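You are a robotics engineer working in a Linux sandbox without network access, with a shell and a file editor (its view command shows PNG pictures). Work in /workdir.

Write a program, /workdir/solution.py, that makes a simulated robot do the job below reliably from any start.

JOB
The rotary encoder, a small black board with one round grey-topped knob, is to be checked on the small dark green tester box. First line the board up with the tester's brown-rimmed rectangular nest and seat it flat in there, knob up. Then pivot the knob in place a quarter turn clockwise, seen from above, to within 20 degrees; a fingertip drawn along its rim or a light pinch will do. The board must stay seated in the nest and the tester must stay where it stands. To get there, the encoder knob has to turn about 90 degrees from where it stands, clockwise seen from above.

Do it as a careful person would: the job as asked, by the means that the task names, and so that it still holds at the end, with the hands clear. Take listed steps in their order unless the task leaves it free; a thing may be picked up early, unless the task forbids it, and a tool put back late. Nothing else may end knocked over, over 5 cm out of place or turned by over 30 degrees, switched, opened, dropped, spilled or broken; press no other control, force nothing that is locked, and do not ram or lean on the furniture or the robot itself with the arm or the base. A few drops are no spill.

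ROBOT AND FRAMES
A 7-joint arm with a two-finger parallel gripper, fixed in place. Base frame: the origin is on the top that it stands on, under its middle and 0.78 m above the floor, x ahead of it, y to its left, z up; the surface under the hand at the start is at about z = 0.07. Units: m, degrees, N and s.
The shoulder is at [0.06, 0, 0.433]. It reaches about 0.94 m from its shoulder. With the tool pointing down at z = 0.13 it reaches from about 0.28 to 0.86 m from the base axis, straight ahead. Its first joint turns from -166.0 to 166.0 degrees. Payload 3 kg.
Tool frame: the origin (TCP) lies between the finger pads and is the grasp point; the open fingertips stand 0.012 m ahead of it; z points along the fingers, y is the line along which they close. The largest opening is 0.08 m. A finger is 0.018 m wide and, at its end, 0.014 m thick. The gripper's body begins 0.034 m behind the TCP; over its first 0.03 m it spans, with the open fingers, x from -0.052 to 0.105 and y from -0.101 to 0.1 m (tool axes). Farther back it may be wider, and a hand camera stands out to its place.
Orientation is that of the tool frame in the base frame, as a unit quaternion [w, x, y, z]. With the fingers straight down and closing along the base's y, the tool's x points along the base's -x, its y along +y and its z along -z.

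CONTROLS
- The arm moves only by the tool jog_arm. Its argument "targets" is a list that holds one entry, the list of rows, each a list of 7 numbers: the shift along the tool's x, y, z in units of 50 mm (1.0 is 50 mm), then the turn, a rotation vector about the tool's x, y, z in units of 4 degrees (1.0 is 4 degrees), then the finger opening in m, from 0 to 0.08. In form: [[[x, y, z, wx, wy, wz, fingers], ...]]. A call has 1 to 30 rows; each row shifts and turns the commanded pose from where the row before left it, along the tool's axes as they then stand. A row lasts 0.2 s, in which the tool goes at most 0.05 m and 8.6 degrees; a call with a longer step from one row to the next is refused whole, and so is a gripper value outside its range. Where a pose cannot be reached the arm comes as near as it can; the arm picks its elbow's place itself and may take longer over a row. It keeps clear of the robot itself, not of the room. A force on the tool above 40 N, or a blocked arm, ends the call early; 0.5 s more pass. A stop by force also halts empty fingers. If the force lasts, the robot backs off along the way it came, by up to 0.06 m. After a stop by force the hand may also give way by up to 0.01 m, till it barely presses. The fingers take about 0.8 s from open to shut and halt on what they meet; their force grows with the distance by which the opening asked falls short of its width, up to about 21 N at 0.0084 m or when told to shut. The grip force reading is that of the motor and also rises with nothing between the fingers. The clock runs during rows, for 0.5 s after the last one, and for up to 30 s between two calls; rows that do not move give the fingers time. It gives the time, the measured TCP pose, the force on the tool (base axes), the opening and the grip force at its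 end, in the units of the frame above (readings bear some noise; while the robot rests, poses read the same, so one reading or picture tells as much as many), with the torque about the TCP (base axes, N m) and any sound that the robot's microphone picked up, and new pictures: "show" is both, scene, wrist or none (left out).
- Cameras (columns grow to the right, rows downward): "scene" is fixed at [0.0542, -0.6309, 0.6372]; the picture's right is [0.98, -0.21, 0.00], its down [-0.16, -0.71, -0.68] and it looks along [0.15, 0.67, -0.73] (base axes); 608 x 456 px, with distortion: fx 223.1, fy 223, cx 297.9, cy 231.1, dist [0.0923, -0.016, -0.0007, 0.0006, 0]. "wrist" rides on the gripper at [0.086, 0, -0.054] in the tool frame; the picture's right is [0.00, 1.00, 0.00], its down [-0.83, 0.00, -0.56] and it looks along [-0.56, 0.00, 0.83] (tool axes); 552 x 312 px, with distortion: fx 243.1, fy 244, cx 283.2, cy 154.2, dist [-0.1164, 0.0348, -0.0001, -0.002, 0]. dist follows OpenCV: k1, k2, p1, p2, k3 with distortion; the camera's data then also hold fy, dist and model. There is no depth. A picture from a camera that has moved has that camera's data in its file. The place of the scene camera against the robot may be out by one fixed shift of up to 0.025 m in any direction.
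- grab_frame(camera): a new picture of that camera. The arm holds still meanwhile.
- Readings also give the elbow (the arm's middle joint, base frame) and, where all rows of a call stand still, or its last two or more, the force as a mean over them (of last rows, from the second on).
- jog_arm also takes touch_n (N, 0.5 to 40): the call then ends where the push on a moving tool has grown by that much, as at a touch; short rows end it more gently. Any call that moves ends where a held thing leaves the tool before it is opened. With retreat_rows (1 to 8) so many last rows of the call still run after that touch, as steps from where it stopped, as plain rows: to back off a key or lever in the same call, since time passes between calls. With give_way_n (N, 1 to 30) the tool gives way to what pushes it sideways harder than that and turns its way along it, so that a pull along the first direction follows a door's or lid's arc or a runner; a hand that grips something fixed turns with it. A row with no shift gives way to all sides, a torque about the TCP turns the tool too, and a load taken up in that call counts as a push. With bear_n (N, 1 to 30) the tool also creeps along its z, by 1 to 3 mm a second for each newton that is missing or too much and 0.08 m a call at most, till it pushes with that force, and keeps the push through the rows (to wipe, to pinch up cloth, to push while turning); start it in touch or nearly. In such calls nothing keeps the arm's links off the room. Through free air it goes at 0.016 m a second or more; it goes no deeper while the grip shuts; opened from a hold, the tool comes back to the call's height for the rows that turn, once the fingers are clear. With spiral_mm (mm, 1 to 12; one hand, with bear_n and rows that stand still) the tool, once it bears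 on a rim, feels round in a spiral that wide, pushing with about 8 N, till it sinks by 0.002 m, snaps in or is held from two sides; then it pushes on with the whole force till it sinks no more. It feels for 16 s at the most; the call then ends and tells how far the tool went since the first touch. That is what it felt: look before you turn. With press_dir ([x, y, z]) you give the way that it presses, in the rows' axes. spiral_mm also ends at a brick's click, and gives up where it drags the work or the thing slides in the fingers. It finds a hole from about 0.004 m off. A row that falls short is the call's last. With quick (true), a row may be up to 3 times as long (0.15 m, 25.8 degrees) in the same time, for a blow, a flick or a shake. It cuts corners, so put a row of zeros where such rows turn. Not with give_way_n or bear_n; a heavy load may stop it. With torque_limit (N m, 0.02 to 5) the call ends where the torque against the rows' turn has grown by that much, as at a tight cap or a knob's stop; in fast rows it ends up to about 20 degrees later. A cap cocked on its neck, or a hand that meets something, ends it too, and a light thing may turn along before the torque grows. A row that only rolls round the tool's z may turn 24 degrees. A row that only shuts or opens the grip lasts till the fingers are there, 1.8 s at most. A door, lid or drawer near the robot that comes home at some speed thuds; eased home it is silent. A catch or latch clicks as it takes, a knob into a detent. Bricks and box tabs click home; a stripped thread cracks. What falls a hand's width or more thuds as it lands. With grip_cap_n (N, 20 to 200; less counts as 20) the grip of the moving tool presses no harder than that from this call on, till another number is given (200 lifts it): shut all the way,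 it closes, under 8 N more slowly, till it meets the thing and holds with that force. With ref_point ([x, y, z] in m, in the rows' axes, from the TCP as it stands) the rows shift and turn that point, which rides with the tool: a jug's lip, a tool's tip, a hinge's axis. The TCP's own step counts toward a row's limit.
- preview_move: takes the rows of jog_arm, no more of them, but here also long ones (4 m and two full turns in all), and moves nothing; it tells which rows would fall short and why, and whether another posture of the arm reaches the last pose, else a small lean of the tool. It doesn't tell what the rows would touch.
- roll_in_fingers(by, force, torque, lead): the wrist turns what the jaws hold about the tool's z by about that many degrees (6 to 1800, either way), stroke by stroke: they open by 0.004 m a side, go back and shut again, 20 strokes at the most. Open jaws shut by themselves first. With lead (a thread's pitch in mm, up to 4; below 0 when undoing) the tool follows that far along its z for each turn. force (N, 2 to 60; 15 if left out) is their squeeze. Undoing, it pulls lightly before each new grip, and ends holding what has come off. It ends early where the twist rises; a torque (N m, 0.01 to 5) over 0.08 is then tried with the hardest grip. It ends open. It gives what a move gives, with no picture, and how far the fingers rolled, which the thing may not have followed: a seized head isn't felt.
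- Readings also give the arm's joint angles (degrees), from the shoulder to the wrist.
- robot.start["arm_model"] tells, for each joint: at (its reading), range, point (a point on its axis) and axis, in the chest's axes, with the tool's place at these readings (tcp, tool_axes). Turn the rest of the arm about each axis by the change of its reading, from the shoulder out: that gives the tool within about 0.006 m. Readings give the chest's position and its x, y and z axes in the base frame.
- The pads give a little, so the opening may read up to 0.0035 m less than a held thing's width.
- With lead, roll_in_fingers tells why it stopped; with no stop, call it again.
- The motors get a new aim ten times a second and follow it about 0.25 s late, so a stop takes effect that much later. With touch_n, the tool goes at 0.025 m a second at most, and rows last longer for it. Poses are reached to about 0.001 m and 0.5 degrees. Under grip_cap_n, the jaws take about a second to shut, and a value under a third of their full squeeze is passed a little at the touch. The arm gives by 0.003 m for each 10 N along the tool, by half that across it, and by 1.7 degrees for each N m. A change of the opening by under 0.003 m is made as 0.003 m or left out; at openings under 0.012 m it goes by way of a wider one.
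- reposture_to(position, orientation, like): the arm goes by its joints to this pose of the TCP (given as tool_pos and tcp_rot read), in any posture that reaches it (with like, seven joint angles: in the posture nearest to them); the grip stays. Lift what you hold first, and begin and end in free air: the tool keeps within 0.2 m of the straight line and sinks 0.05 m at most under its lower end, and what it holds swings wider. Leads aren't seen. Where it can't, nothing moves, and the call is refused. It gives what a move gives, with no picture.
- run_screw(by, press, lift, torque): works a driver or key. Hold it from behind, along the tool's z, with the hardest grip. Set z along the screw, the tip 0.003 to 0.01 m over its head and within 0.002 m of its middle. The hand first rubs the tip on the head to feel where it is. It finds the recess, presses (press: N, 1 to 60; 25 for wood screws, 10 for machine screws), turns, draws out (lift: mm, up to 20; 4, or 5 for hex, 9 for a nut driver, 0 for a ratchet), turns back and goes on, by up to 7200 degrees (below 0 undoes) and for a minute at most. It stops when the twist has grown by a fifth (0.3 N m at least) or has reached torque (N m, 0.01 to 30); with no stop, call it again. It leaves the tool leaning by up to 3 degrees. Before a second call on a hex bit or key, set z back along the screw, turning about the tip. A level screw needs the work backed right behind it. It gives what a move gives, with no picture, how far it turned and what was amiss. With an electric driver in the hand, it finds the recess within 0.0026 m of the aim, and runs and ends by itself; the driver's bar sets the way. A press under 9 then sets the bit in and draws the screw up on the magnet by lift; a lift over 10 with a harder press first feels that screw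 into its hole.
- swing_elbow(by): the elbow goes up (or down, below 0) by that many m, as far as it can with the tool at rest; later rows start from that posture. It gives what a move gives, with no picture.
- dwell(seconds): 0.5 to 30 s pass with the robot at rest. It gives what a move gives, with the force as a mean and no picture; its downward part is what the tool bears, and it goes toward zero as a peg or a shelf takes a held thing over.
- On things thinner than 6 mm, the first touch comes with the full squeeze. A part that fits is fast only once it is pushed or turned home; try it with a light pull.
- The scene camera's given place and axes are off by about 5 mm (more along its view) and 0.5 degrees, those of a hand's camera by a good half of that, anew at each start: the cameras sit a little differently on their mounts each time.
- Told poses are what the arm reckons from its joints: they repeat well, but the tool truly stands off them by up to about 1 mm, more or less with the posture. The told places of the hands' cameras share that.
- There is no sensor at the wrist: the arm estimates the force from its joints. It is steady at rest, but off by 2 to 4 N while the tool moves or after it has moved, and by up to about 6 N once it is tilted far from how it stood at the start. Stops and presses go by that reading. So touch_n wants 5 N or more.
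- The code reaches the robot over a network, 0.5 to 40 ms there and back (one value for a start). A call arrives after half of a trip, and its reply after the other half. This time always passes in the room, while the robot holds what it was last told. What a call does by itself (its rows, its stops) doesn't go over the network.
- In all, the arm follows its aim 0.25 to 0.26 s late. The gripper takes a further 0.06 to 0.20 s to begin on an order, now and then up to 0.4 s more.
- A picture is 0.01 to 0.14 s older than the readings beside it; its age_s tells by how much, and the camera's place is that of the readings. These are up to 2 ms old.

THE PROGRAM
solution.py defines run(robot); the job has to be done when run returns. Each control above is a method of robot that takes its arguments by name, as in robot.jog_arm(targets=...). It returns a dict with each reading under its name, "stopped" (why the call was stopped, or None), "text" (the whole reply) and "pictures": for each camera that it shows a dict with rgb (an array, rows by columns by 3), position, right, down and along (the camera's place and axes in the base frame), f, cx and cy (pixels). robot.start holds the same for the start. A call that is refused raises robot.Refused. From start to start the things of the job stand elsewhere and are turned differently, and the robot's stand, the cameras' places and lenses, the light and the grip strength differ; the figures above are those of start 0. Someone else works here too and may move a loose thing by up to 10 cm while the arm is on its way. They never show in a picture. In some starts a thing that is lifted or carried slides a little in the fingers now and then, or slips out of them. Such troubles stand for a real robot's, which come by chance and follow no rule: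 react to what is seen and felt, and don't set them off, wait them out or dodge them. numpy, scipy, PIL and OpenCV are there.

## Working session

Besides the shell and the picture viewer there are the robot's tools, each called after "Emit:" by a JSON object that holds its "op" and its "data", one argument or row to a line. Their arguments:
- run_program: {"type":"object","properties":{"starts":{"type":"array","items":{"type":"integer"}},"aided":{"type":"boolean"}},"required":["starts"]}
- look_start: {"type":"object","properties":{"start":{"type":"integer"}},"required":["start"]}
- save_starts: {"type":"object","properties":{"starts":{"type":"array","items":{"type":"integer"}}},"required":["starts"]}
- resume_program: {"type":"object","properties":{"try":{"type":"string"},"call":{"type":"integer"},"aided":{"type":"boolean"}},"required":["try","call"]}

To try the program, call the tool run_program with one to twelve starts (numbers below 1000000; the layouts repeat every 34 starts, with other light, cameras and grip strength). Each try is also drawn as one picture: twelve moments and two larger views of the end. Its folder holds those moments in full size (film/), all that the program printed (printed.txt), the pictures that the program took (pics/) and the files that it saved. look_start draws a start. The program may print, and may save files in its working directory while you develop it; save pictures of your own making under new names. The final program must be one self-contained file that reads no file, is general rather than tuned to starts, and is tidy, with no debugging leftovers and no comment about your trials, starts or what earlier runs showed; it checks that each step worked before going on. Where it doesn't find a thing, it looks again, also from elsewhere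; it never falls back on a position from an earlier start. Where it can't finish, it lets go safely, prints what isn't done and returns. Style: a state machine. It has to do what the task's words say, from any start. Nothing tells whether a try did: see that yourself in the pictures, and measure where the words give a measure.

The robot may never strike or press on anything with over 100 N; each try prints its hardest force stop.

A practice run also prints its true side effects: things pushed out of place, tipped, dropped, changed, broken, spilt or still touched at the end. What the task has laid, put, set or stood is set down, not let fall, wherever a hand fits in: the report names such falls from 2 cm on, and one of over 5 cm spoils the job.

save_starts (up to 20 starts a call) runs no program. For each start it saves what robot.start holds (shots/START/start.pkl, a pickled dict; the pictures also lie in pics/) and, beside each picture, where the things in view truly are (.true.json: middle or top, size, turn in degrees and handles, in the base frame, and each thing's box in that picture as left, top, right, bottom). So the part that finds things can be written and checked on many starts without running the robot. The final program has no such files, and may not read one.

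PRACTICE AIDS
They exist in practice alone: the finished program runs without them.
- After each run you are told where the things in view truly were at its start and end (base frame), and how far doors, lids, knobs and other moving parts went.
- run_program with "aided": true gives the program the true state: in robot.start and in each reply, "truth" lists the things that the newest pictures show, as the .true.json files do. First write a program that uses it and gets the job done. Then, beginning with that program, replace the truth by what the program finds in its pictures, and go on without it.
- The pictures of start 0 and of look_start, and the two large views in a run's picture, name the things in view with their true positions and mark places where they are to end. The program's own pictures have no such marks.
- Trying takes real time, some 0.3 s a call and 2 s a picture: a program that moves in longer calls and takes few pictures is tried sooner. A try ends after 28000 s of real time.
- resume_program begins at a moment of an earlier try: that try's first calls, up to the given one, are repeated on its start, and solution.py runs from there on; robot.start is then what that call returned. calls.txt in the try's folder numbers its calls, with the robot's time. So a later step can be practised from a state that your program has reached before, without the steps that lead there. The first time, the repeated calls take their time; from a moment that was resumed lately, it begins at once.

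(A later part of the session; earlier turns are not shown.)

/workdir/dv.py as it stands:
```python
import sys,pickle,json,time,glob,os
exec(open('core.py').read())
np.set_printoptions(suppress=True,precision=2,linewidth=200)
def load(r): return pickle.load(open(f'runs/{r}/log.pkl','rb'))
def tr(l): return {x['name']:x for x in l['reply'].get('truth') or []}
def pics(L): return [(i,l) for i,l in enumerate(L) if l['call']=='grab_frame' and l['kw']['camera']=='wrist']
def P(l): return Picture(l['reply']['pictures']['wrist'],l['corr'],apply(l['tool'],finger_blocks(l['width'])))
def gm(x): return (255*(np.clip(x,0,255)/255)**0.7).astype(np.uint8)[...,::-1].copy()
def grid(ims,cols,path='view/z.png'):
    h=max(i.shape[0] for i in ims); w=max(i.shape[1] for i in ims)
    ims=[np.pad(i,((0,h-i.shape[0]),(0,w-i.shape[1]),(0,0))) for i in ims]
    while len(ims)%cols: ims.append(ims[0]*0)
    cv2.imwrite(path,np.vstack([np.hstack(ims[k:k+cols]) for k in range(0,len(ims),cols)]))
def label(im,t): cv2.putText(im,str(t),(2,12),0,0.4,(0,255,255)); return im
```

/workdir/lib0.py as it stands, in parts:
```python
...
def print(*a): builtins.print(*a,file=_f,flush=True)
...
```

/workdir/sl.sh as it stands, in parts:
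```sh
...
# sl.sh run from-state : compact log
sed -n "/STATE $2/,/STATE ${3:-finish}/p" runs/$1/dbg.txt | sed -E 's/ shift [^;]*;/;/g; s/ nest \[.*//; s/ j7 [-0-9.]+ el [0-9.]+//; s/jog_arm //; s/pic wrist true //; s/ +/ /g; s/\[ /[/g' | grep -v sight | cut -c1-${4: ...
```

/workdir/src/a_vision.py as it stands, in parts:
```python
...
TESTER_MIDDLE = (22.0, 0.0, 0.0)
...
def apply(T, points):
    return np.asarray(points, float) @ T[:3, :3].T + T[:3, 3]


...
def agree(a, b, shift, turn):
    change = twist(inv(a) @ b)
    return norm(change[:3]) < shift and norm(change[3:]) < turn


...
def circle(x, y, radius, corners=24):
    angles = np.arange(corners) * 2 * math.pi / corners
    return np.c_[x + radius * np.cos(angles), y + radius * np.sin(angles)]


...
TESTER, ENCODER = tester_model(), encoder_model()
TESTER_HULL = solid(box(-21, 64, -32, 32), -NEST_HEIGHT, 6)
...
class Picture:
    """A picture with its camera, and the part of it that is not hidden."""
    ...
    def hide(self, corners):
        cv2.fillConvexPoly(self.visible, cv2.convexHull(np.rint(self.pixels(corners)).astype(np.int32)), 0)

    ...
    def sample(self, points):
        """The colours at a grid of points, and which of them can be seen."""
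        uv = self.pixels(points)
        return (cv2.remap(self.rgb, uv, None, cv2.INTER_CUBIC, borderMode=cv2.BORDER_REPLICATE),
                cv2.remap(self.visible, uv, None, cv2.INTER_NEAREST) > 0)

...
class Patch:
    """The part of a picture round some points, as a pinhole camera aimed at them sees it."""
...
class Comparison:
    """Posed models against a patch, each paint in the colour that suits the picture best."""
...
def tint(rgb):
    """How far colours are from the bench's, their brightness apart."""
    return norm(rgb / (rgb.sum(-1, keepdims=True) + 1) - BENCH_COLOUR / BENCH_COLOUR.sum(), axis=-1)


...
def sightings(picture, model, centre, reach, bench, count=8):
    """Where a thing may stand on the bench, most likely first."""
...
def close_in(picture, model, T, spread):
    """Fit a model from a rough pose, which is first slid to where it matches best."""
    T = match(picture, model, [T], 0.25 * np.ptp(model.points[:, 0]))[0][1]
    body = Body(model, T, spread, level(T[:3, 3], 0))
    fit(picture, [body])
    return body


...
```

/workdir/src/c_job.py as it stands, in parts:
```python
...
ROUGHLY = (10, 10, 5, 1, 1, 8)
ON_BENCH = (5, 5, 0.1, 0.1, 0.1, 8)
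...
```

Emit:
{"op": "run_program", "data": {
  "starts": [3,5,9,14,27,30],
  "aided": true
}}

```text
start 3: the program ran to its end; ended at 736 s after 432 calls; force stops 1, the hardest at 40 N; side effects: none; picture: runs/013_start3/film.png
truly, at the start (base frame, m): rotary encoder middle [0.407, -0.174, 0.077], turned -137.0 degrees; encoder nest top [0.635, 0.02, 0.09], turned 0.0 degrees; encoder knob middle [0.405, -0.172, 0.093], turned to 0.0 degrees (shut 0.0, open 360.0)
truly, at the end (base frame, m): rotary encoder middle [0.351, -0.126, 0.079], turned 18.0 degrees; encoder nest top [0.635, 0.02, 0.09], turned 0.0 degrees; encoder knob middle [0.335, -0.128, 0.078], turned to 0.1 degrees (shut 0.0, open 360.0); probe lead middle [0.826, 0.142, 0.077]; encoder tester switch middle [0.685, 0.009, 0.094], turned to 12.0 degrees (shut -12.0, open 12.0); encoder tester middle [0.657, 0.02, 0.083], turned 0.0 degrees; probe lead middle [0.855, 0.21, 0.08]; meter dial middle [0.8, 0.29, 0.11], turned to -60.0 degrees (shut -60.0, open 60.0); hot plate switch middle [0.603, 0.241, 0.097], turned to -12.0 degrees (shut -12.0, open 12.0); multimeter middle [0.8, 0.296, 0.093], turned 0.0 degrees; reflow hot plate middle [0.645, 0.318, 0.104], turned 0.0 degrees; test probe middle [0.985, 0.215, 0.077], turned 0.0 degrees; test probe middle [0.985, 0.265, 0.077], turned 0.0 degrees; power resistor middle [0.96, 0.312, 0.077], turned 0.0 degrees; cartridge fuse middle [1.05, 0.31, 0.075], turned 0.0 degrees; jig spring clamp middle [0.952, 0.453, 0.16], turned to 100.0 degrees (shut 0.0, open 100.0)
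truly, parts that move: encoder knob turns from 0 (shut) to 360 (open) degrees: 0 at the start, 0 to 0.1 on the way, 0.1 at the end; encoder tester switch turns from -12 (shut) to 12 (open) degrees: 12 at the start, 12 to 12 on the way, 12 at the end; hot plate switch turns from -12 (shut) to 12 (open) degrees: -12 at the start, -12 to -12 on the way, -12 at the end; meter dial turns from -60 (shut) to 60 (open) degrees: -60 at the start, -60 to -60 on the way, -60 at the end; grey fan switch turns from -12 (shut) to 12 (open) degrees: -12 at the start, -12 to -12 on the way, -12 at the end; tare button slides from 0 (shut) to 2 (open) mm: -0 at the start, -0 to -0 on the way, -0 at the end; top tool cabinet drawer slides from 0 (shut) to 465 (open) mm: 0 at the start, 0 to 0 on the way, 0 at the end; jig spring clamp turns from 0 (shut) to 100 (open) degrees: 100 at the start, 100 to 100 on the way, 100 at the end
Not done: the encoder was not found.
grasp carry find_again look_round look_round look_over_tester find_encoder grasp find_again look_round look_round look_over_tester find_encoder grasp find_again look_round look_round look_over_tester find_encoder give_up

start 5: the program ran to its end; ended at 92 s after 106 calls; force stops 0; side effects: parts drawer7 is still touched; picture: runs/013_start5/film.png
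truly, at the start (base frame, m): rotary encoder middle [0.143, -0.506, 0.077], turned 54.0 degrees; encoder nest top [0.331, -0.515, 0.09], turned -45.0 degrees; encoder knob middle [0.145, -0.508, 0.093], turned to 0.0 degrees (shut 0.0, open 360.0); tare button middle [0.228, -0.257, 0.089], slid to -0.0 (shut 0.0, open 0.002); parts scale middle [0.237, -0.209, 0.08], turned -45.0 degrees; encoder tester middle [0.347, -0.53, 0.083], turned -45.0 degrees; hot plate switch middle [0.456, -0.326, 0.097], turned to -12.0 degrees (shut -12.0, open 12.0); encoder tester switch middle [0.359, -0.557, 0.094], turned to 12.0 degrees (shut -12.0, open 12.0); reflow hot plate middle [0.54, -0.302, 0.104], turned -45.0 degrees; charger board middle [0.522, -0.027, 0.358], turned -50.0 degrees
truly, at the end (base frame, m): rotary encoder middle [0.143, -0.506, 0.077], turned 54.0 degrees; encoder nest top [0.331, -0.515, 0.09], turned -45.0 degrees; encoder knob middle [0.145, -0.508, 0.093], turned to 0.0 degrees (shut 0.0, open 360.0); grey fan rotor middle [0.571, -0.114, 0.17], turned to -0.0 degrees (shut 0.0, open 360.0); motion sensor board middle [0.702, -0.205, 0.297], turned -37.0 degrees; relay module middle [0.669, -0.167, 0.365], turned -48.0 degrees; reflow hot plate middle [0.54, -0.302, 0.104], turned -45.0 degrees; fume fan middle [0.572, -0.114, 0.154], turned -45.0 degrees; sensors drawer middle [0.704, -0.168, 0.304], slid to 0.0 (shut 0.0, open 0.115); grey fan switch middle [0.579, -0.181, 0.088], turned to -12.0 degrees (shut -12.0, open 12.0); positioning drawer middle [0.614, -0.079, 0.37], slid to 0.0 (shut 0.0, open 0.115); hot plate switch middle [0.456, -0.326, 0.097], turned to -12.0 degrees (shut -12.0, open 12.0); small prototyping board middle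 [0.619, -0.11, 0.423], turned -37.0 degrees; relays drawer middle [0.704, -0.168, 0.37], slid to 0.0 (shut 0.0, open 0.115); pasted circuit board middle [0.467, -0.113, 0.072], turned -45.0 degrees; controllers drawer middle [0.524, 0.011, 0.304], slid to 0.0 (shut 0.0, open 0.115)
truly, parts that move: encoder knob turns from 0 (shut) to 360 (open) degrees: 0 at the start, 0 to 0 on the way, 0 at the end; tare button slides from 0 (shut) to 2 (open) mm: -0 at the start, -0 to -0 on the way, -0 at the end; hot plate switch turns from -12 (shut) to 12 (open) degrees: -12 at the start, -12 to -12 on the way, -12 at the end; encoder tester switch turns from -12 (shut) to 12 (open) degrees: 12 at the start, 12 to 12 on the way, 12 at the end; grey fan rotor turns from 0 (shut) to 360 (open) degrees: -0 at the start, -0 to -0 on the way, -0 at the end; displays drawer slides from 0 (shut) to 115 (open) mm: 0 at the start, 0 to 0 on the way, 0 at the end; positioning drawer slides from 0 (shut) to 115 (open) mm: 0 at the start, 0 to 0 on the way, 0 at the end; grey fan switch turns from -12 (shut) to 12 (open) degrees: -12 at the start, -12 to -12 on the way, -12 at the end
Not done: the step "find_again" did not work.
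grasp find_again grasp find_again grasp find_again pick_up find_again grasp find_again grasp find_again grasp find_again grasp find_again grasp find_again look_over_tester find_encoder grasp find_again grasp find_again grasp find_again grasp give_up

start 9: the program ran to its end; ended at 124 s after 94 calls; force stops 0; side effects: none; picture: runs/013_start9/film.png
truly, at the start (base frame, m): rotary encoder middle [0.223, -0.611, 0.077], turned 27.0 degrees; encoder nest top [0.354, -0.538, 0.09], turned -45.0 degrees; encoder knob middle [0.224, -0.614, 0.093], turned to 0.0 degrees (shut 0.0, open 360.0)
truly, at the end (base frame, m): rotary encoder middle [0.355, -0.538, 0.097], turned -45.0 degrees; encoder nest top [0.354, -0.538, 0.09], turned -45.0 degrees; encoder knob middle [0.353, -0.54, 0.113], turned to 91.6 degrees (shut 0.0, open 360.0); encoder tester switch middle [0.382, -0.581, 0.094], turned to 12.0 degrees (shut -12.0, open 12.0); encoder tester middle [0.37, -0.554, 0.083], turned -45.0 degrees; probe lead middle [0.543, -0.554, 0.077]; probe lead middle [0.612, -0.527, 0.08]; meter dial middle [0.629, -0.431, 0.11], turned to -60.0 degrees (shut -60.0, open 60.0); tare button middle [0.251, -0.281, 0.089], slid to -0.0 (shut 0.0, open 0.002); multimeter middle [0.634, -0.427, 0.093], turned -45.0 degrees; reflow hot plate middle [0.54, -0.302, 0.104], turned -45.0 degrees; parts scale middle [0.26, -0.232, 0.08], turned -45.0 degrees; test probe middle [0.707, -0.615, 0.077], turned -45.0 degrees; test probe middle [0.743, -0.58, 0.077], turned -45.0 degrees; power resistor middle [0.758, -0.529, 0.077], turned -45.0 degrees
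truly, parts that move: encoder knob turns from 0 (shut) to 360 (open) degrees: 0 at the start, 0 to 91.6 on the way, 91.6 at the end; encoder tester switch turns from -12 (shut) to 12 (open) degrees: 12 at the start, 12 to 12 on the way, 12 at the end; hot plate switch turns from -12 (shut) to 12 (open) degrees: -12 at the start, -12 to -12 on the way, -12 at the end; tare button slides from 0 (shut) to 2 (open) mm: -0 at the start, -0 to -0 on the way, -0 at the end; meter dial turns from -60 (shut) to 60 (open) degrees: -60 at the start, -60 to -60 on the way, -60 at the end
The board is seated and the knob is turned by 93 degrees clockwise.
grasp carry find_again look_round pick_up put_down find_again grasp carry line_up lower inspect turn inspect finish

start 14: the program ran to its end; ended at 1953 s after 1123 calls; force stops 22, the hardest at 206 N; side effects: encoder on the floor; hot plate was pushed out of place; picture: runs/013_start14/film.png
truly, at the start (base frame, m): rotary encoder middle [0.242, -0.588, 0.077], turned 51.0 degrees; encoder nest top [0.386, -0.559, 0.09], turned -45.0 degrees; encoder knob middle [0.245, -0.59, 0.093], turned to 0.0 degrees (shut 0.0, open 360.0); hot plate switch middle [0.491, -0.291, 0.097], turned to -12.0 degrees (shut -12.0, open 12.0); tare button middle [0.282, -0.302, 0.089], slid to -0.0 (shut 0.0, open 0.002); parts scale middle [0.291, -0.253, 0.08], turned -45.0 degrees; reflow hot plate middle [0.575, -0.266, 0.104], turned -45.0 degrees; grey fan rotor middle [0.607, -0.079, 0.17], turned to -0.0 degrees (shut 0.0, open 360.0); controller board middle [0.563, 0.018, 0.297], turned -52.0 degrees; positioning drawer middle [0.65, -0.043, 0.37], slid to 0.0 (shut 0.0, open 0.115); displays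 drawer middle [0.65, -0.043, 0.304], slid to 0.0 (shut 0.0, open 0.115); pasted circuit board middle [0.502, -0.078, 0.072], turned -45.0 degrees; chargers drawer middle [0.56, 0.047, 0.37], slid to 0.0 (shut 0.0, open 0.115); controllers drawer middle [0.56, 0.047, 0.304], slid to 0.0 (shut 0.0, open 0.115); grey fan switch middle [0.614, -0.145, 0.088], turned to -12.0 degrees (shut -12.0, open 12.0); pasted circuit board middle [0.442, -0.039, 0.072], turned -45.0 degrees
truly, at the end (base frame, m): encoder nest top [0.386, -0.559, 0.09], turned -45.0 degrees; encoder tester switch middle [0.414, -0.602, 0.094], turned to 12.0 degrees (shut -12.0, open 12.0); encoder tester middle [0.401, -0.575, 0.083], turned -45.0 degrees; probe lead middle [0.579, -0.519, 0.077]; probe lead middle [0.647, -0.491, 0.08]; tare button middle [0.282, -0.302, 0.089], slid to -0.0 (shut 0.0, open 0.002); meter dial middle [0.665, -0.396, 0.11], turned to -60.0 degrees (shut -60.0, open 60.0); multimeter middle [0.669, -0.391, 0.093], turned -45.0 degrees; parts scale middle [0.291, -0.253, 0.08], turned -45.0 degrees; hot plate switch middle [0.443, -0.229, 0.097], turned to -12.0 degrees (shut -12.0, open 12.0); reflow hot plate middle [0.531, -0.237, 0.104], turned -66.0 degrees; test probe middle [0.778, -0.544, 0.077], turned -45.0 degrees; power resistor middle [0.794, -0.493, 0.077], turned -45.0 degrees
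truly, parts that move: encoder knob turns from 0 (shut) to 360 (open) degrees: 0 at the start, 0 to 34.8 on the way, 34.5 at the end; hot plate switch turns from -12 (shut) to 12 (open) degrees: -12 at the start, -12 to -12 on the way, -12 at the end; tare button slides from 0 (shut) to 2 (open) mm: -0 at the start, -0 to -0 on the way, -0 at the end; grey fan rotor turns from 0 (shut) to 360 (open) degrees: -0 at the start, -0 to 0.8 on the way, 0.8 at the end; positioning drawer slides from 0 (shut) to 115 (open) mm: 0 at the start, 0 to 0 on the way, 0 at the end; displays drawer slides from 0 (shut) to 115 (open) mm: 0 at the start, 0 to 0 on the way, 0 at the end; chargers drawer slides from 0 (shut) to 115 (open) mm: 0 at the start, 0 to 0 on the way, 0 at the end; controllers drawer slides from 0 (shut) to 115 (open) mm: 0 at the start, 0 to 0 on the way, 0 at the end
Not done: the step "find_encoder" did not work.
grasp carry find_again look_round look_round look_over_tester find_encoder grasp find_again look_round look_round look_over_tester find_encoder grasp find_again look_round look_round look_over_tester find_encoder grasp find_again look_round look_round look_over_tester find_encoder grasp find_again look_round look_round look_over_tester find_encoder grasp find_again look_round look_round look_over_tester find_encoder grasp find_again look_round look_round look_over_tester find_encoder grasp find_again look_round look_round look_over_tester find_encoder grasp find_again look_round look_round look_over_tester find_encoder grasp find_again look_round look_round look_over_tester find_encoder grasp find_again look_round look_round look_over_tester find_encoder grasp find_again look_round look_round look_over_tester give_up

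start 27: the program ran to its end; ended at 169 s after 117 calls; force stops 0; side effects: none; picture: runs/013_start27/film.png
truly, at the start (base frame, m): rotary encoder middle [0.131, -0.523, 0.077], turned 164.0 degrees; encoder nest top [0.369, -0.481, 0.09], turned -45.0 degrees; encoder knob middle [0.132, -0.52, 0.093], turned to 0.0 degrees (shut 0.0, open 360.0); hot plate switch middle [0.491, -0.291, 0.097], turned to -12.0 degrees (shut -12.0, open 12.0); encoder tester middle [0.384, -0.497, 0.083], turned -45.0 degrees; encoder tester switch middle [0.397, -0.524, 0.094], turned to 12.0 degrees (shut -12.0, open 12.0); reflow hot plate middle [0.575, -0.266, 0.104], turned -45.0 degrees; parts scale middle [0.274, -0.175, 0.08], turned -45.0 degrees; small prototyping board middle [0.655, -0.075, 0.423], turned -37.0 degrees; relay module middle [0.704, -0.131, 0.365], turned -48.0 degrees; display module middle [0.613, -0.042, 0.293], turned -46.0 degrees; motion sensor board middle [0.702, -0.135, 0.297], turned -39.0 degrees; blank boards drawer middle [0.65, -0.043, 0.435], slid to -0.0 (shut 0.0, open 0.115); positioning drawer middle [0.65, -0.043, 0.37], slid to 0.0 (shut 0.0, open 0.115); relay module middle [0.741, -0.168, 0.365], turned -51.0 degrees; motion sensor board middle [0.737, -0.17, 0.297], turned -37.0 degrees
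truly, at the end (base frame, m): rotary encoder middle [0.37, -0.481, 0.097], turned -43.0 degrees; encoder nest top [0.369, -0.481, 0.09], turned -45.0 degrees; encoder knob middle [0.367, -0.483, 0.113], turned to 89.0 degrees (shut 0.0, open 360.0); encoder tester switch middle [0.397, -0.524, 0.094], turned to 12.0 degrees (shut -12.0, open 12.0); encoder tester middle [0.384, -0.497, 0.083], turned -45.0 degrees; probe lead middle [0.579, -0.519, 0.077]; hot plate switch middle [0.491, -0.291, 0.097], turned to -12.0 degrees (shut -12.0, open 12.0); probe lead middle [0.647, -0.491, 0.08]; meter dial middle [0.665, -0.396, 0.11], turned to -60.0 degrees (shut -60.0, open 60.0); reflow hot plate middle [0.575, -0.266, 0.104], turned -45.0 degrees; multimeter middle [0.669, -0.391, 0.093], turned -45.0 degrees; parts scale middle [0.274, -0.175, 0.08], turned -45.0 degrees; test probe middle [0.743, -0.58, 0.077], turned -45.0 degrees; test probe middle [0.778, -0.544, 0.077], turned -45.0 degrees
truly, parts that move: encoder knob turns from 0 (shut) to 360 (open) degrees: 0 at the start, -10.7 to 89 on the way, 89 at the end; hot plate switch turns from -12 (shut) to 12 (open) degrees: -12 at the start, -12 to -12 on the way, -12 at the end; encoder tester switch turns from -12 (shut) to 12 (open) degrees: 12 at the start, 12 to 12 on the way, 12 at the end; blank boards drawer slides from 0 (shut) to 115 (open) mm: -0 at the start, -0 to -0 on the way, -0 at the end; positioning drawer slides from 0 (shut) to 115 (open) mm: 0 at the start, 0 to 0 on the way, 0 at the end; displays drawer slides from 0 (shut) to 115 (open) mm: 0 at the start, 0 to 0 on the way, 0 at the end; spares drawer slides from 0 (shut) to 115 (open) mm: 0 at the start, 0 to 0 on the way,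 0 at the end; meter dial turns from -60 (shut) to 60 (open) degrees: -60 at the start, -60 to -60 on the way, -60 at the end
The board is seated and the knob is turned by 91 degrees clockwise.
grasp carry find_again look_round pick_up put_down find_again look_round pick_up put_down find_again grasp carry line_up lower inspect turn inspect finish

start 30: the program ran to its end; ended at 406 s after 269 calls; force stops 1, the hardest at 62 N; side effects: none; picture: runs/013_start30/film.png
truly, at the start (base frame, m): rotary encoder middle [0.084, -0.465, 0.077], turned 78.0 degrees; encoder nest top [0.357, -0.541, 0.09], turned -45.0 degrees; encoder knob middle [0.087, -0.466, 0.093], turned to 0.0 degrees (shut 0.0, open 360.0); charger board middle [0.557, -0.062, 0.358], turned -50.0 degrees; display module middle [0.651, -0.151, 0.293], turned -42.0 degrees; controller board middle [0.563, -0.052, 0.297], turned -52.0 degrees; positioning drawer middle [0.65, -0.114, 0.37], slid to 0.0 (shut 0.0, open 0.115); chargers drawer middle [0.56, -0.024, 0.37], slid to 0.0 (shut 0.0, open 0.115); controller board middle [0.526, -0.023, 0.297], turned -49.0 degrees; charger board middle [0.585, -0.036, 0.358], turned -41.0 degrees; hot plate switch middle [0.491, -0.362, 0.097], turned to -12.0 degrees (shut -12.0, open 12.0); displays drawer middle [0.65, -0.114, 0.304], slid to 0.0 (shut 0.0, open 0.115); controllers drawer middle [0.56, -0.024, 0.304], slid to 0.0 (shut 0.0, open 0.115); motion sensor board middle [0.702, -0.205, 0.297], turned -39.0 degrees; grey fan rotor middle [0.607, -0.15, 0.17], turned to -0.0 degrees (shut 0.0, open 360.0); parts scale middle [0.263, -0.235, 0.08], turned -45.0 degrees
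truly, at the end (base frame, m): rotary encoder middle [0.031, -0.468, 0.085], turned 77.0 degrees; encoder nest top [0.357, -0.541, 0.09], turned -45.0 degrees; encoder knob middle [0.016, -0.465, 0.08], turned to -0.1 degrees (shut 0.0, open 360.0); parts scale middle [0.263, -0.235, 0.08], turned -45.0 degrees; encoder tester middle [0.373, -0.556, 0.083], turned -45.0 degrees; encoder tester switch middle [0.385, -0.584, 0.094], turned to 12.0 degrees (shut -12.0, open 12.0)
truly, parts that move: encoder knob turns from 0 (shut) to 360 (open) degrees: 0 at the start, -0.1 to 0 on the way, -0.1 at the end; positioning drawer slides from 0 (shut) to 115 (open) mm: 0 at the start, 0 to 0 on the way, 0 at the end; chargers drawer slides from 0 (shut) to 115 (open) mm: 0 at the start, 0 to 0 on the way, 0 at the end; hot plate switch turns from -12 (shut) to 12 (open) degrees: -12 at the start, -12 to -12 on the way, -12 at the end; displays drawer slides from 0 (shut) to 115 (open) mm: 0 at the start, 0 to 0 on the way, 0 at the end; controllers drawer slides from 0 (shut) to 115 (open) mm: 0 at the start, 0 to 0 on the way, 0 at the end; grey fan rotor turns from 0 (shut) to 360 (open) degrees: -0 at the start, -0 to -0 on the way, -0 at the end; tare button slides from 0 (shut) to 2 (open) mm: -0 at the start, -0 to -0 on the way, -0 at the end
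Not done: the step "grasp" did not work.
grasp carry find_again look_round look_round look_over_tester find_encoder grasp find_again grasp find_again grasp find_again grasp find_again grasp find_again grasp find_again grasp find_again grasp find_again grasp find_again grasp find_again grasp find_again look_round look_round look_over_tester find_encoder give_up
```

```bash
cd /workdir && sed -E 's/ shift [^;]*;/;/g; s/ nest \[.*//; s/jog_arm //; s/pic wrist true //; s/ +/ /g; s/\[ /[/g' runs/013_start5/dbg.txt | cut -c1-190 | head -75
```

```text
STATE find_tester
 #1 pic scene true enc [0.143, -0.506, 0.077] 54.0 0 knob [0.145, -0.508, 0.093] 0.0
 sight [(0.14, 310, 36), (0.15, 329, -500), (0.3, 503, -28), (0.32, 584, -104)]
 #2 t 4.0 p [236.8 -366.1 383.6] F [-0.3, 0.4, -0.1] w 0.0801 0.1 j7 -139.2 el 0.756 
 #3 enc [0.143, -0.506, 0.077] 54.0 0 knob [0.145, -0.508, 0.093] 0.0
 sight [(0.23, 705, -47), (0.23, 621, -97), (0.37, 813, -266), (0.42, 203, -279)]
 #4 t 7.2 p [498. -198. 272.7] F [-0.3, 0.3, 0.6] w 0.0801 0.0 j7 -93.0 el 0.743 stopped in row 11: the arm was blocked (forearm on something outside); the commanded pose is now the measured
 #5 enc [0.143, -0.506, 0.077] 54.0 0 knob [0.145, -0.508, 0.093] 0.0
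 sight [(0.19, 809, 133), (0.35, 639, -84), (0.4, 860, -133), (0.7, 636, 61)]
 fit T like 0.61 at [812.15 126.86 89.48] yaw -134.3 tilt 0.2;
 fit T like 0.39 at [778.91 97.76 89.27] yaw 45.4 tilt 0.1;
 fit T like 0.65 at [816.34 112.02 90.98] yaw 134.0 tilt 0.0;
 fit T like 0.55 at [784.36 147.57 88.74] yaw -43.9 tilt 0.1;
 fit T like 0.23 at [636.54 -92.22 93.23] yaw 6.9 tilt 1.0;
 fit T like 0.14 at [678.03 -91.97 97.09] yaw -174.0 tilt 0.9;
 fit T like 0.15 at [638.66 -76.13 92. ] yaw -83.7 tilt 1.5;
 fit T like 0.11 at [644.58 -120.94 89.55] yaw 95.7 tilt 0.9;
 fit T like 0.90 at [886.24 -130.95 90.1 ] yaw 15.3 tilt 0.3;
 fit T like 0.78 at [928.63 -119.21 92.48] yaw -163.9 tilt 1.0;
 fit T like -0.14 at [750.49 -169.68 90.28] yaw 116.4 tilt 0.3;
 fit T like 0.14 at [750.96 -164.99 85.46] yaw 37.1 tilt 0.3;
STATE calibrate
 #6 t 9.9 p [499.5 -199.7 272.7] F [-1.2, 1.3, 0.2] w 0.0801 0.2 j7 -92.1 el 0.7431 stopped in row 2: the arm was blocked; the commanded pose is now the measured one
 #7 enc [0.143, -0.506, 0.077] 54.0 0 knob [0.145, -0.508, 0.093] 0.0
 fit T like 0.89 at [894.1 -128.49 85.21] yaw 16.0 tilt 1.7;
 cal [-0.01 1.48 -2.2 0.25 0.11 0.07] [886.48 -131.45 89.93 0. 0. 15.64] 0.61
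 #8 t 10.8 p [500.4 -200.4 272.7] F [-0.7, -0.3, 0.3] w 0.0801 0.2 j7 -91.5 el 0.7431 stopped in row 2: the arm was blocked (forearm on something outside); the commanded pose is now the meas
 #9 enc [0.143, -0.506, 0.077] 54.0 0 knob [0.145, -0.508, 0.093] 0.0
 fit T like 0.88 at [891.81 -129.78 86.2 ] yaw 16.3 tilt 1.7;
 cal [-0.07 2.66 -3.72 0.47 0.19 0.13] [885.92 -132.1 89.87 0. 0. 15.79] 0.65
 #10 t 11.8 p [504. -204.2 272.5] F [-0.2, 0.1, 1.0] w 0.0801 0.1 j7 -90.9 el 0.7409 stopped in row 2: the arm was blocked; the commanded pose is now the measured one
 #11 enc [0.143, -0.506, 0.077] 54.0 0 knob [0.145, -0.508, 0.093] 0.0
 fit T like 0.88 at [893.68 -127.48 84.95] yaw 17.1 tilt 1.3;
 cal [-2.61 5.1 -2.95 0.56 0.2 0.12] [889.5 -130.22 89.82 0. 0. 16.13] 1.72
 #12 t 12.7 p [505.7 -205.6 272.3] F [-0.4, 0.3, 0.0] w 0.0801 0.1 j7 -91.3 el 0.741 stopped in row 2: the arm was blocked (forearm on something outside); the commanded pose is now the measu
 #13 enc [0.143, -0.506, 0.077] 54.0 0 knob [0.145, -0.508, 0.093] 0.0
 fit T like 0.89 at [886.16 -128.1 91.92] yaw 17.5 tilt 1.9;
 cal [-3.29 5.32 -1.9 0.8 0.26 -0.03] [886.8 -129.79 89.79 0. 0. 16.57] 2.2
STATE find_encoder
 #14 pic scene true enc [0.143, -0.506, 0.077] 54.0 0 knob [0.145, -0.508, 0.093] 0.0
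 sight [(0.22, 144, -493), (0.53, 467, -509), (0.54, 195, -244), (0.62, 616, -354)]
 #15 t 14.6 p [506.5 -206.7 272.6] F [-0.4, 0.3, -0.1] w 0.0801 0.1 j7 -91.5 el 0.7411 stopped in row 2: the arm was blocked; the commanded pose is now the measured one
 #16 enc [0.143, -0.506, 0.077] 54.0 0 knob [0.145, -0.508, 0.093] 0.0
 sight [(0.29, 827, -150), (0.35, 839, -253), (0.35, 803, -297), (0.37, 661, -356)]
 #17 t 16.1 p [508.3 -208.5 272.8] F [-0.3, 0.6, 0.0] w 0.0801 0.2 j7 -89.7 el 0.74 stopped in row 2: the arm was blocked; the commanded pose is now the measured one
 #18 enc [0.143, -0.506, 0.077] 54.0 0 knob [0.145, -0.508, 0.093] 0.0
 sight [(0.3, 826, -149), (0.33, 837, -252), (0.34, 804, -297), (0.42, 663, -362)]
 #19 t 17.6 p [510. -210.4 272.9] F [-0.1, -0.3, 0.2] w 0.0801 0.0 j7 -89.0 el 0.7399 stopped in row 2: the arm was blocked; the commanded pose is now the measured one
 #20 enc [0.143, -0.506, 0.077] 54.0 0 knob [0.145, -0.508, 0.093] 0.0
 sight [(0.31, 827, -150), (0.33, 804, -296), (0.35, 840, -252), (0.46, 658, -365)]
 #21 t 19.2 p [511.1 -211.6 272.8] F [-0.1, -0.1, 0.0] w 0.0801 0.1 j7 -88.8 el 0.739 stopped in row 2: the arm was blocked; the commanded pose is now the measured one
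 #22 enc [0.143, -0.506, 0.077] 54.0 0 knob [0.145, -0.508, 0.093] 0.0
 sight [(0.3, 827, -150), (0.33, 840, -252), (0.34, 806, -298), (0.44, 657, -366)]
 #23 t 20.8 p [512.4 -213.1 273.1] F [0.2, 0.0, -1.0] w 0.0801 0.1 j7 -89.3 el 0.7391 stopped in row 2: the arm was blocked; the commanded pose is now the measured one
 #24 enc [0.143, -0.506, 0.077] 54.0 0 knob [0.145, -0.508, 0.093] 0.0
 sight [(0.31, 828, -148), (0.34, 838, -251), (0.36, 804, -299), (0.44, 657, -366)]
 #25 pic scene true enc [0.143, -0.506, 0.077] 54.0 0 knob [0.145, -0.508, 0.093] 0.0
 sight [(0.22, 144, -493), (0.52, 467, -509), (0.53, 315, -181), (0.53, 195, -244)]
 #26 t 23.3 p [513.2 -214.3 273.4] F [-1.0, 0.4, -1.0] w 0.0801 0.0 j7 -89.6 el 0.7391 stopped in row 2: the arm was blocked; the commanded pose is now the measured one
 #27 enc [0.143, -0.506, 0.077] 54.0 0 knob [0.145, -0.508, 0.093] 0.0
 sight [(0.35, 838, -251), (0.36, 804, -299), (0.44, 655, -365), (0.5, 580, -167)]
 #28 t 24.7 p [516. -217. 272.7] F [0.9, -0.2, 0.5] w 0.0801 0.1 j7 -89.4 el 0.7368 stopped in row 2: the arm was blocked; the commanded pose is now the measured one
 #29 enc [0.143, -0.506, 0.077] 54.0 0 knob [0.145, -0.508, 0.093] 0.0
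 sight [(0.3, 826, -148), (0.34, 838, -253), (0.35, 806, -297), (0.56, 850, -325)]
 fit E like 0.82 at [827.66 -148.25 69.79] yaw 133.9 tilt 0.0;
 fit E like 0.74 at [830.08 -146.83 69.79] yaw -136.4 tilt 0.0;
 fit E like 0.71 at [825.1 -148.87 69.79] yaw -94.8 tilt 0.0;
 fit E like 0.72 at [829.58 -147.36 69.79] yaw 44.6 tilt 0.0;
STATE grasp
 #30 t 26.0 p [517.1 -218.3 272.6] F [0.4, 0.4, 0.5] w 0.0518 0.1 j7 -89.3 el 0.737 stopped in row 2: the arm was blocked (forearm on something outside); the commanded pose is now the measur
STATE find_again
 #31 t 27.1 p [517.1 -218.2 272.6] F [0.4, 0.5, 0.5] w 0.0801 0.2 j7 -89.3 el 0.737 
 #32 t 28.0 p [522.1 -223.3 272. ] F [-0.3, 0.4, -0.3] w 0.0801 0.0 j7 -88.3 el 0.735 stopped in row 2: the arm was blocked; the commanded pose is now the measured one
 #33 enc [0.143, -0.506, 0.077] 54.0 0 knob [0.145, -0.508, 0.093] 0.0
 sight [(0.34, 838, -251), (0.36, 824, -146), (0.65, 682, -67), (0.89, 670, 0)]
```

View /workdir/runs/013_start5/film.png

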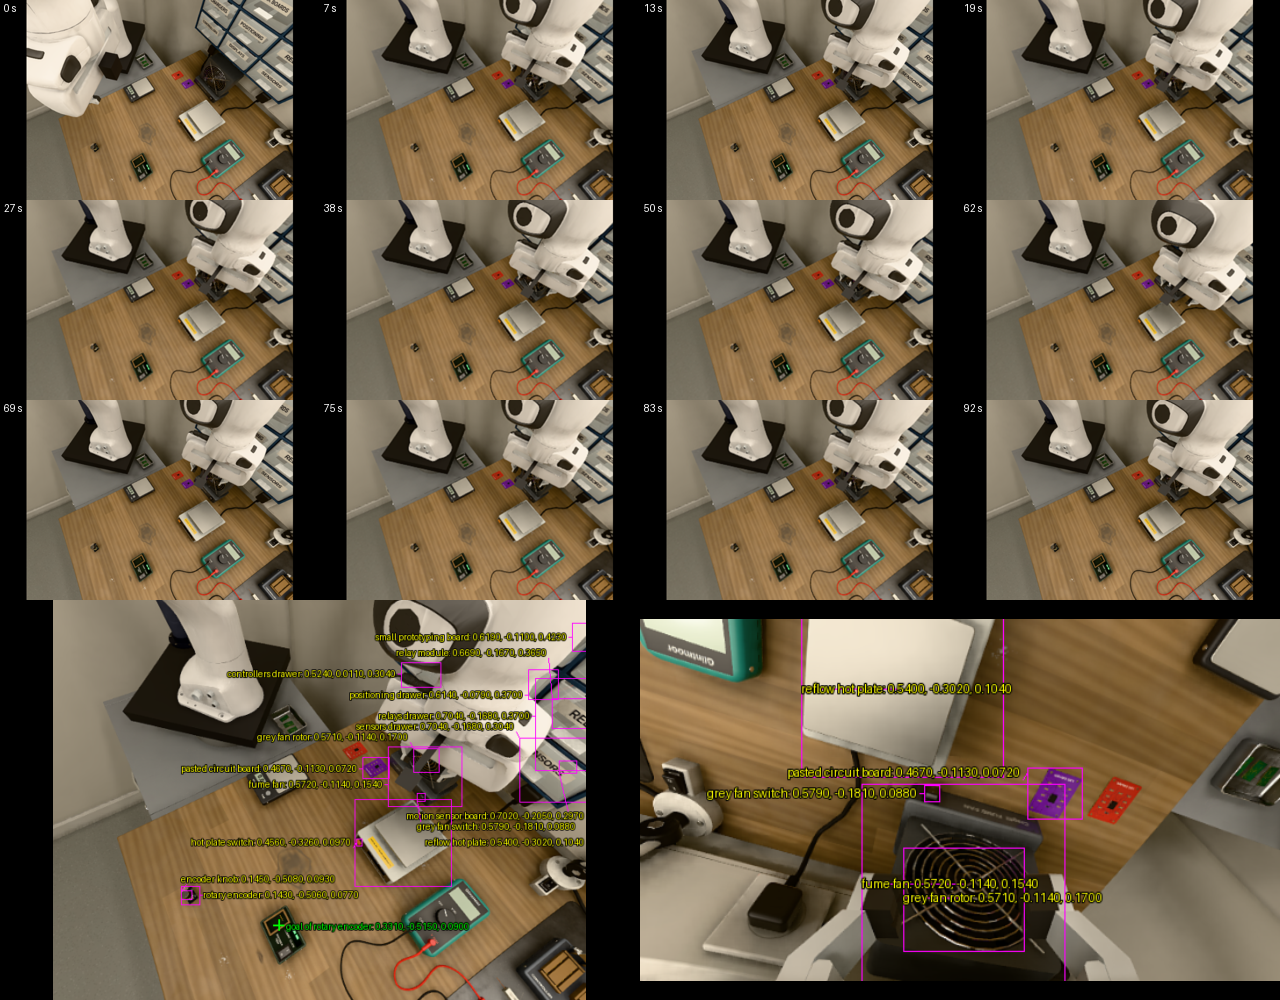

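```bash
cd /workdir && for s in 3 14 30 9 27; do echo == $s; sed -E 's/ shift [^;]*;/;/g; s/ nest \[.*//; s/jog_arm //; s/pic wrist true //; s/ +/ /g; s/\[ /[/g; s/ j7 [-0-9.]+ el [0-9.]+//' runs/013_start$s/dbg.txt | sed -n '/STATE carry/,$p' | awk '/ enc \[0/{last=$0} /fallen/{print last; print} /plan|landing|stopped|STATE (grasp|find_encoder|pick_up)/{print} /fit E like 0.(7[5-9]|8|9)/{if(n++<4)print}' | cut -c1-150 | head -$([ $s = 9 -o $s = 27 ] && echo 12 || echo 16); done
```

```text
== 3
 #45 enc [0.351, -0.126, 0.079] 18.0 95 knob [0.335, -0.128, 0.078] 0.1
 fallen 463 of 1264 knob [349.74 -121.54 59.56] tilt 158
 #56 enc [0.351, -0.126, 0.079] 18.0 95 knob [0.335, -0.128, 0.078] 0.1
 fallen 471 of 1311 knob [349.89 -119.5 62.42] tilt 149
 #64 enc [0.351, -0.126, 0.079] 18.0 95 knob [0.335, -0.128, 0.078] 0.1
 fallen 0 of 6 knob [633.12 139.45 87.49] tilt 155
STATE find_encoder
 #103 t 170.5 p [542.3 396.9 187.6] F [-0.3, -0.1, -0.8] w 0.08 0.1 stopped in row 10: the force on the tool passed its limit at 40 N (the readings ar
 fit E like 0.79 at [663.11 274.37 70.4 ] yaw -169.0 tilt 0.0;
STATE grasp
 #163 enc [0.351, -0.126, 0.079] 18.0 95 knob [0.335, -0.128, 0.078] 0.1
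 fallen 807 of 3035 knob [782.37 238.51 111.25] tilt 17
 #174 enc [0.351, -0.126, 0.079] 18.0 95 knob [0.335, -0.128, 0.078] 0.1
 fallen 734 of 3351 knob [782.37 246.7 87.32] tilt 138
 #182 enc [0.351, -0.126, 0.079] 18.0 95 knob [0.335, -0.128, 0.078] 0.1
 fallen 0 of 15 knob [631.48 131.12 93.96] tilt 135
== 14
 #54 enc [0.127, -0.983, -0.773] -31.0 0 knob [0.125, -0.986, -0.757] 34.5
 fallen 30 of 71 knob [386.94 -559.28 64.8 ] tilt 75
 #65 enc [0.127, -0.983, -0.773] -31.0 0 knob [0.125, -0.986, -0.757] 34.5
 fallen 250 of 1466 knob [128.44 -539.41 71.67] tilt 45
 #73 enc [0.127, -0.983, -0.773] -31.0 0 knob [0.125, -0.986, -0.757] 34.5
 fallen 0 of 2 knob [478.91 -467.55 81.11] tilt 91
STATE find_encoder
 #130 t 214.9 p [623.3 -197.9 186.9] F [-4.8, 0.2, 2.8] w 0.0796 0.1 stopped in row 10: the force on the tool passed its limit at 206 N (the readings 
 fit E like 0.77 at [544.34 -310.73 70.26] yaw 87.0 tilt 0.0;
 fit E like 0.80 at [540.23 -311.36 70.25] yaw -91.8 tilt 0.0;
STATE grasp
 #174 t 293.4 p [536.5 -312.3 148.9] F [-0.8, -0.9, 0.0] w 0.0449 0.1 stopped in row 7: the force on the tool passed its limit at 40 N (the readings a
 #144 enc [0.127, -0.983, -0.773] -31.0 0 knob None None
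 fallen 442 of 1254 knob [536.07 -317.23 100.41] tilt 24
 #144 enc [0.127, -0.983, -0.773] -31.0 0 knob None None
 fallen 1114 of 4745 knob [638.11 -347.38 117.26] tilt 141
== 30
 #30 t 37.8 p [87.3 -466.1 147.5] F [0.4, -1.7, -0.8] w 0.0 24.7 stopped in row 5: the held thing left the tool; the commanded pose is now the measure
 #45 enc [0.031, -0.468, 0.085] 77.0 119 knob [0.016, -0.465, 0.08] -0.1
 fallen 466 of 1411 knob [16.92 -462.41 79.52] tilt 33
 #56 enc [0.031, -0.468, 0.085] 77.0 119 knob [0.016, -0.465, 0.08] -0.1
 fallen 461 of 1459 knob [25.4 -465.57 86.45] tilt 17
 #64 enc [0.031, -0.468, 0.085] 77.0 119 knob [0.016, -0.465, 0.08] -0.1
 fallen 0 of 229 knob [462.6 -648.06 114.79] tilt 59
STATE find_encoder
 #99 t 151.9 p [625.1 -416.1 216.9] F [-0.8, -1.4, 0.1] w 0.0801 0.0 stopped in row 10: the force on the tool passed its limit at 62 N (the readings a
 #129 t 205.5 p [613.1 -412.3 195.4] F [-0.9, -2.7, 0.6] w 0.0801 0.1 stopped in row 10: the arm was blocked (forearm on something outside); the comma
 #134 t 215.5 p [555. -364.4 185.8] F [-0.2, 0.1, 0.6] w 0.0801 0.1 stopped in row 10: the arm was blocked (forearm on something outside); the command
 #145 t 234.1 p [506.6 -299.8 183.3] F [-0.4, 1.1, 0.5] w 0.0801 0.0 stopped in row 8: the arm was blocked; the commanded pose is now the measured one
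 fit E like 0.75 at [807.76 -341.04 70.18] yaw 82.4 tilt 0.0;
 fit E like 0.75 at [809.3 -341.43 70.18] yaw 109.4 tilt 0.0;
STATE grasp
 #147 t 235.6 p [509.8 -304.3 182.7] F [-0.3, -0.5, 2.7] w 0.045 0.1 stopped in row 2: the arm was blocked (forearm on something outside); the command
== 9
 #45 enc [0.281, -0.636, 0.08] 28.0 35 knob [0.291, -0.634, 0.093] 0.8
 fallen 416 of 579 knob [287.56 -634.1 89.32] tilt 28
STATE pick_up
 plan False (array([289.3 , -632.78, 99.49]), 'lean', 18, 'open', 45.0, 'held', array([-3.97, 0.14, -28.67, 0.19, 9.52, -1.83]))
 landing (array([219.33, -521.81, 99.25]), 'lean', 9, 'tilt', 1)
 fit E like 0.91 at [219.75 -523.05 70.37] yaw 25.7 tilt 0.0;
STATE grasp
 fit E like 0.88 at [219.52 -523.01 70.39] yaw 26.3 tilt 0.1;
 fit E like 0.88 at [219.52 -522.87 70.41] yaw 26.3 tilt 0.1;
 fit E like 0.90 at [219.57 -522.79 70.39] yaw 26.4 tilt 0.1;
== 27
 #45 enc [0.172, -0.501, 0.079] 7.0 95 knob [0.187, -0.496, 0.078] -4.5
 fallen 445 of 571 knob [186.91 -496.98 75.91] tilt 96
STATE pick_up
 plan False (array([188.56, -496.85, 83.38]), 'lean', 3, 'open', 45.0, 'held', array([-23.97, -0.37, -3.78, 127.76, 7.64, 121.53]))
 landing (array([233.18, -437.15, 83.03]), 'lean', 5, 'tilt', 98)
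 #69 enc [0.22, -0.447, 0.079] 29.0 95 knob [0.232, -0.437, 0.078] -4.5
 fallen 464 of 624 knob [231.85 -437.05 75.9 ] tilt 91
STATE pick_up
 plan True (array([238.05, -434.39, 85.66]), 'lean', 39, 'open', 45.0, 'held', array([-19.03, -0.27, -23.12, -78.91, 0.04, -160.08]))
 landing (array([233.18, -437.15, 101.48]), 'lean', 32, 'tilt', 21)
 #78 t 118.1 p [235. -436.2 105.7] F [-0.4, 0.5, 1.1] w 0.0137 20.2 click stopped in row 9: the force on the tool changed by as much as was asked; the
 fit E like 0.93 at [230.01 -439.56 69.61] yaw -157.8 tilt 0.0;
```

```bash
cd /workdir && ls shots | wc -l && cat > d17.py <<'EOF'
from dv import *
# collect wide pictures with truth, and all candidates with features
def chroma(c): return c/(c.sum(-1,keepdims=True)+1)
def bench_colour(p,under):
    x,y=np.meshgrid(*(np.arange(c-200,c+200,5.0) for c in under[:2]))
    rgb,valid=p.sample(np.stack([x,y,np.full_like(x,70)],-1))
    return np.median(rgb[valid&(tint(rgb)<0.08)],0)
def inner(p,model,T):
    patch=Patch(p,apply(T,model.points),5); s=Comparison(patch,[(model,T)],0.8)
    own=((s.cover[...,0]<0.1)&s.used)[s.used]
    if own.sum()<12: return 0
    drawn=s.basis@s.usual+s.cover[s.used][:,:1]*s.ground[s.used]
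    a,b=(np.sqrt(np.maximum(c[own],0)+5) for c in (drawn,patch.rgb[s.used])); a,b=a-a.mean(0),b-b.mean(0)
    return float((a*b).sum()/(norm(a)*norm(b)+1e-6))
def ring(p,c,R,col):
    pts=np.array([np.c_[circle(c[0],c[1],r,48),np.full(48,70)] for r in R]); rgb,valid=p.sample(pts)
    d=norm(chroma(rgb)-chroma(col),axis=-1)[valid]
    return (np.median(d),(d<0.045).mean()) if len(d)>10 else (1,0)
rows=[]
for r in sorted(os.listdir('runs')):
    if r<'009' : continue
    L=load(r); st=L[0]['reply']; under=np.array(st['tool_pos'])*1000
    col={k:bench_colour(Picture(st['pictures'][k]),under) for k in('scene','wrist')}
    T0={}; n=0
    for i,l in enumerate(L):
        if l['call']=='grab_frame' or i==0: T0.update(tr(l))
    cur={}
    for i,l in enumerate(L):
        cur.update(tr(l))
        if l['call']!='grab_frame' or l['state'] not in('find_tester','find_encoder'): continue
        cam=l['kw']['camera']; p=Picture(l['reply']['pictures']['scene']) if cam=='scene' else P(l)
        near=cam=='wrist' and l['tool'][2,3]<225
        n+=1
        if n>26: break
        for name,model in (('T',TESTER),('E',ENCODER)):
            if name=='E' and l['state']=='find_tester': continue
            t=cur.get('encoder nest' if name=='T' else 'rotary encoder'); tc=np.array(t.get('top',t.get('centre')))*1000
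            if name=='E' and cam=='wrist' and l['nest'] is not None: p.hide(apply(l['nest'],TESTER_HULL))
            for f in sightings(p,model,(0,0) if cam=='scene' else l['tool'][:2,3],900 if cam=='scene' else 600,70,8):
                m,T=f[0]
                if m>0.6: continue
                true=norm(T[:2,3]-tc[:2])<(60 if name=='T' else 35)
                if true and name=='E' and t['tilt']>5: continue
                gs=[]
                for mm,G in f:
                    if not any(agree(G,o,30,40) for o in gs): gs.append(G)
                b=max((close_in(p,model,G,ROUGHLY if name=='T' else ON_BENCH) for G in gs[:4]),key=lambda b:b.likeness)
                mid=apply(b.T,TESTER_MIDDLE if name=='T' else (0,1,0))
                rows.append(dict(r=r,i=i,cam=cam,near=near,name=name,true=true,m=m,xy=T[:2,3].round(),like=b.likeness,inner=inner(p,model,b.T),ring=ring(p,mid,(65,80,95) if name=='T' else (35,50,65),col[cam]),dist=norm(p.T[:3,3]-mid)))
    print(r,col['scene'],col['wrist'],flush=True) if r.startswith('013') else None
pickle.dump(rows,open('cands.pkl','wb'))
EOF
timeout 570 python d17.py
```

```text
34
```

```bash
cd /workdir && (OMP_NUM_THREADS=1 OPENBLAS_NUM_THREADS=1 python d17.py > d17.out 2>&1; echo done >> d17.out); cat d17.out
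```

```text
Still running in the background as job /tmp/bash_jobs.1000/8ead53e7dacc (pid 4536).
```

```bash
cd /workdir && cat d17.out; ps aux --sort=-%cpu | head -4 | cut -c1-150; free -m | head -2
```

```text
013_start14 [153.54 118.17  73.01] [154.82 125.25  84.13]
013_start27 [145.73 112.5   73.07] [147.66 118.74  82.52]
013_start3 [42.87 38.26 26.05] [132.94 105.41  67.84]
USER       PID %CPU %MEM    VSZ   RSS TTY      STAT START   TIME COMMAND
root         1  0.3  0.3  65784 13648 ?        S<Ll 00:03   0:40 /process_api --firecracker-init --addr 0.0.0.0:2024 --max-ws-buffer-size 32768 --bloc
               total        used        free      shared  buff/cache   available
Mem:            3984         686        2883          13         641        3298
```

```bash
cd /workdir && cat d17.out; cat > d18.py <<'EOF'
import pickle,numpy as np
np.set_printoptions(suppress=True,precision=2,linewidth=200)
R=pickle.load(open('cands.pkl','rb'))
for name in 'TE':
  for cam,near in (('scene',False),('wrist',False),('wrist',True)):
    for true in (True,False):
        r=[x for x in R if x['name']==name and x['cam']==cam and x['near']==near and x['true']==true and not x['r'].endswith('3_start5') or (x['r'].endswith('3_start5') and not true and not x['true'] and x['name']==name and x['cam']==cam and x['near']==near)]
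        if not r: continue
        q=lambda k,f=None:np.percentile([f(x[k]) if f else x[k] for x in r],[0,5,50,95,100])
        print(name,cam,'near' if near else 'far',true,len(r),'m',q('m'),'like',q('like'),'inner',q('inner'),'ring',q('ring',lambda v:v[1]))
EOF
python d18.py
```

```text
013_start14 [153.54 118.17  73.01] [154.82 125.25  84.13]
013_start27 [145.73 112.5   73.07] [147.66 118.74  82.52]
013_start3 [42.87 38.26 26.05] [132.94 105.41  67.84]
013_start30 [132.98 103.27  65.82] [147.89 117.82  79.4 ]
013_start5 [144.38 113.2   71.95] [151.8  120.78  81.  ]
013_start9 [134.97 114.42  76.54] [155.8  125.1   86.75]
done
T scene far True 85 m [0.07 0.08 0.14 0.32 0.53] like [0.45 0.54 0.86 0.92 0.93] inner [0.13 0.22 0.78 0.89 0.91] ring [0.26 0.49 0.92 1.   1.  ]
T scene far False 571 m [0.12 0.23 0.39 0.58 0.6 ] like [0.08 0.32 0.53 0.78 0.91] inner [-0.31 -0.12  0.22  0.46  0.69] ring [0.   0.12 0.55 0.96 1.  ]
T wrist far True 128 m [0.06 0.07 0.14 0.2  0.23] like [0.38 0.47 0.94 0.97 0.97] inner [-0.01  0.24  0.94  0.96  0.97] ring [0.88 0.93 0.99 1.   1.  ]
T wrist far False 654 m [0.19 0.25 0.38 0.58 0.6 ] like [0.08 0.2  0.42 0.81 0.91] inner [-0.33 -0.12  0.14  0.34  0.54] ring [0.   0.16 0.52 0.95 1.  ]
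T wrist near True 101 m [0.16 0.17 0.23 0.36 0.51] like [0.19 0.28 0.92 0.94 0.95] inner [-0.16 -0.04  0.9   0.94  0.94] ring [0.73 0.81 0.97 1.   1.  ]
T wrist near False 379 m [0.21 0.25 0.42 0.58 0.6 ] like [-0.02  0.16  0.35  0.67  0.84] inner [-0.32 -0.14  0.1   0.29  0.45] ring [0.   0.19 0.6  0.98 1.  ]
E scene far True 31 m [0.13 0.14 0.35 0.51 0.54] like [0.46 0.51 0.8  0.89 0.9 ] inner [-0.    0.16  0.63  0.86  0.9 ] ring [0.02 0.28 0.92 1.   1.  ]
E scene far False 79 m [0.33 0.44 0.53 0.59 0.6 ] like [0.13 0.32 0.59 0.78 0.9 ] inner [-0.36  0.03  0.31  0.71  0.81] ring [0.06 0.26 0.6  0.94 1.  ]
E wrist far True 55 m [0.12 0.13 0.23 0.44 0.58] like [0.54 0.83 0.89 0.95 0.96] inner [0.48 0.75 0.86 0.93 0.94] ring [0.48 0.63 0.95 1.   1.  ]
E wrist far False 264 m [0.29 0.31 0.45 0.59 0.6 ] like [0.17 0.26 0.66 0.81 0.89] inner [-0.11  0.14  0.54  0.74  0.9 ] ring [0.   0.16 0.57 0.98 1.  ]
E wrist near True 45 m [0.18 0.19 0.27 0.37 0.41] like [0.83 0.87 0.91 0.94 0.95] inner [0.83 0.85 0.91 0.94 0.95] ring [0.65 0.66 0.99 1.   1.  ]
E wrist near False 175 m [0.29 0.38 0.51 0.59 0.6 ] like [0.14 0.27 0.54 0.8  0.89] inner [-0.36  0.12  0.47  0.77  0.88] ring [0.03 0.2  0.74 0.99 1.  ]
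```

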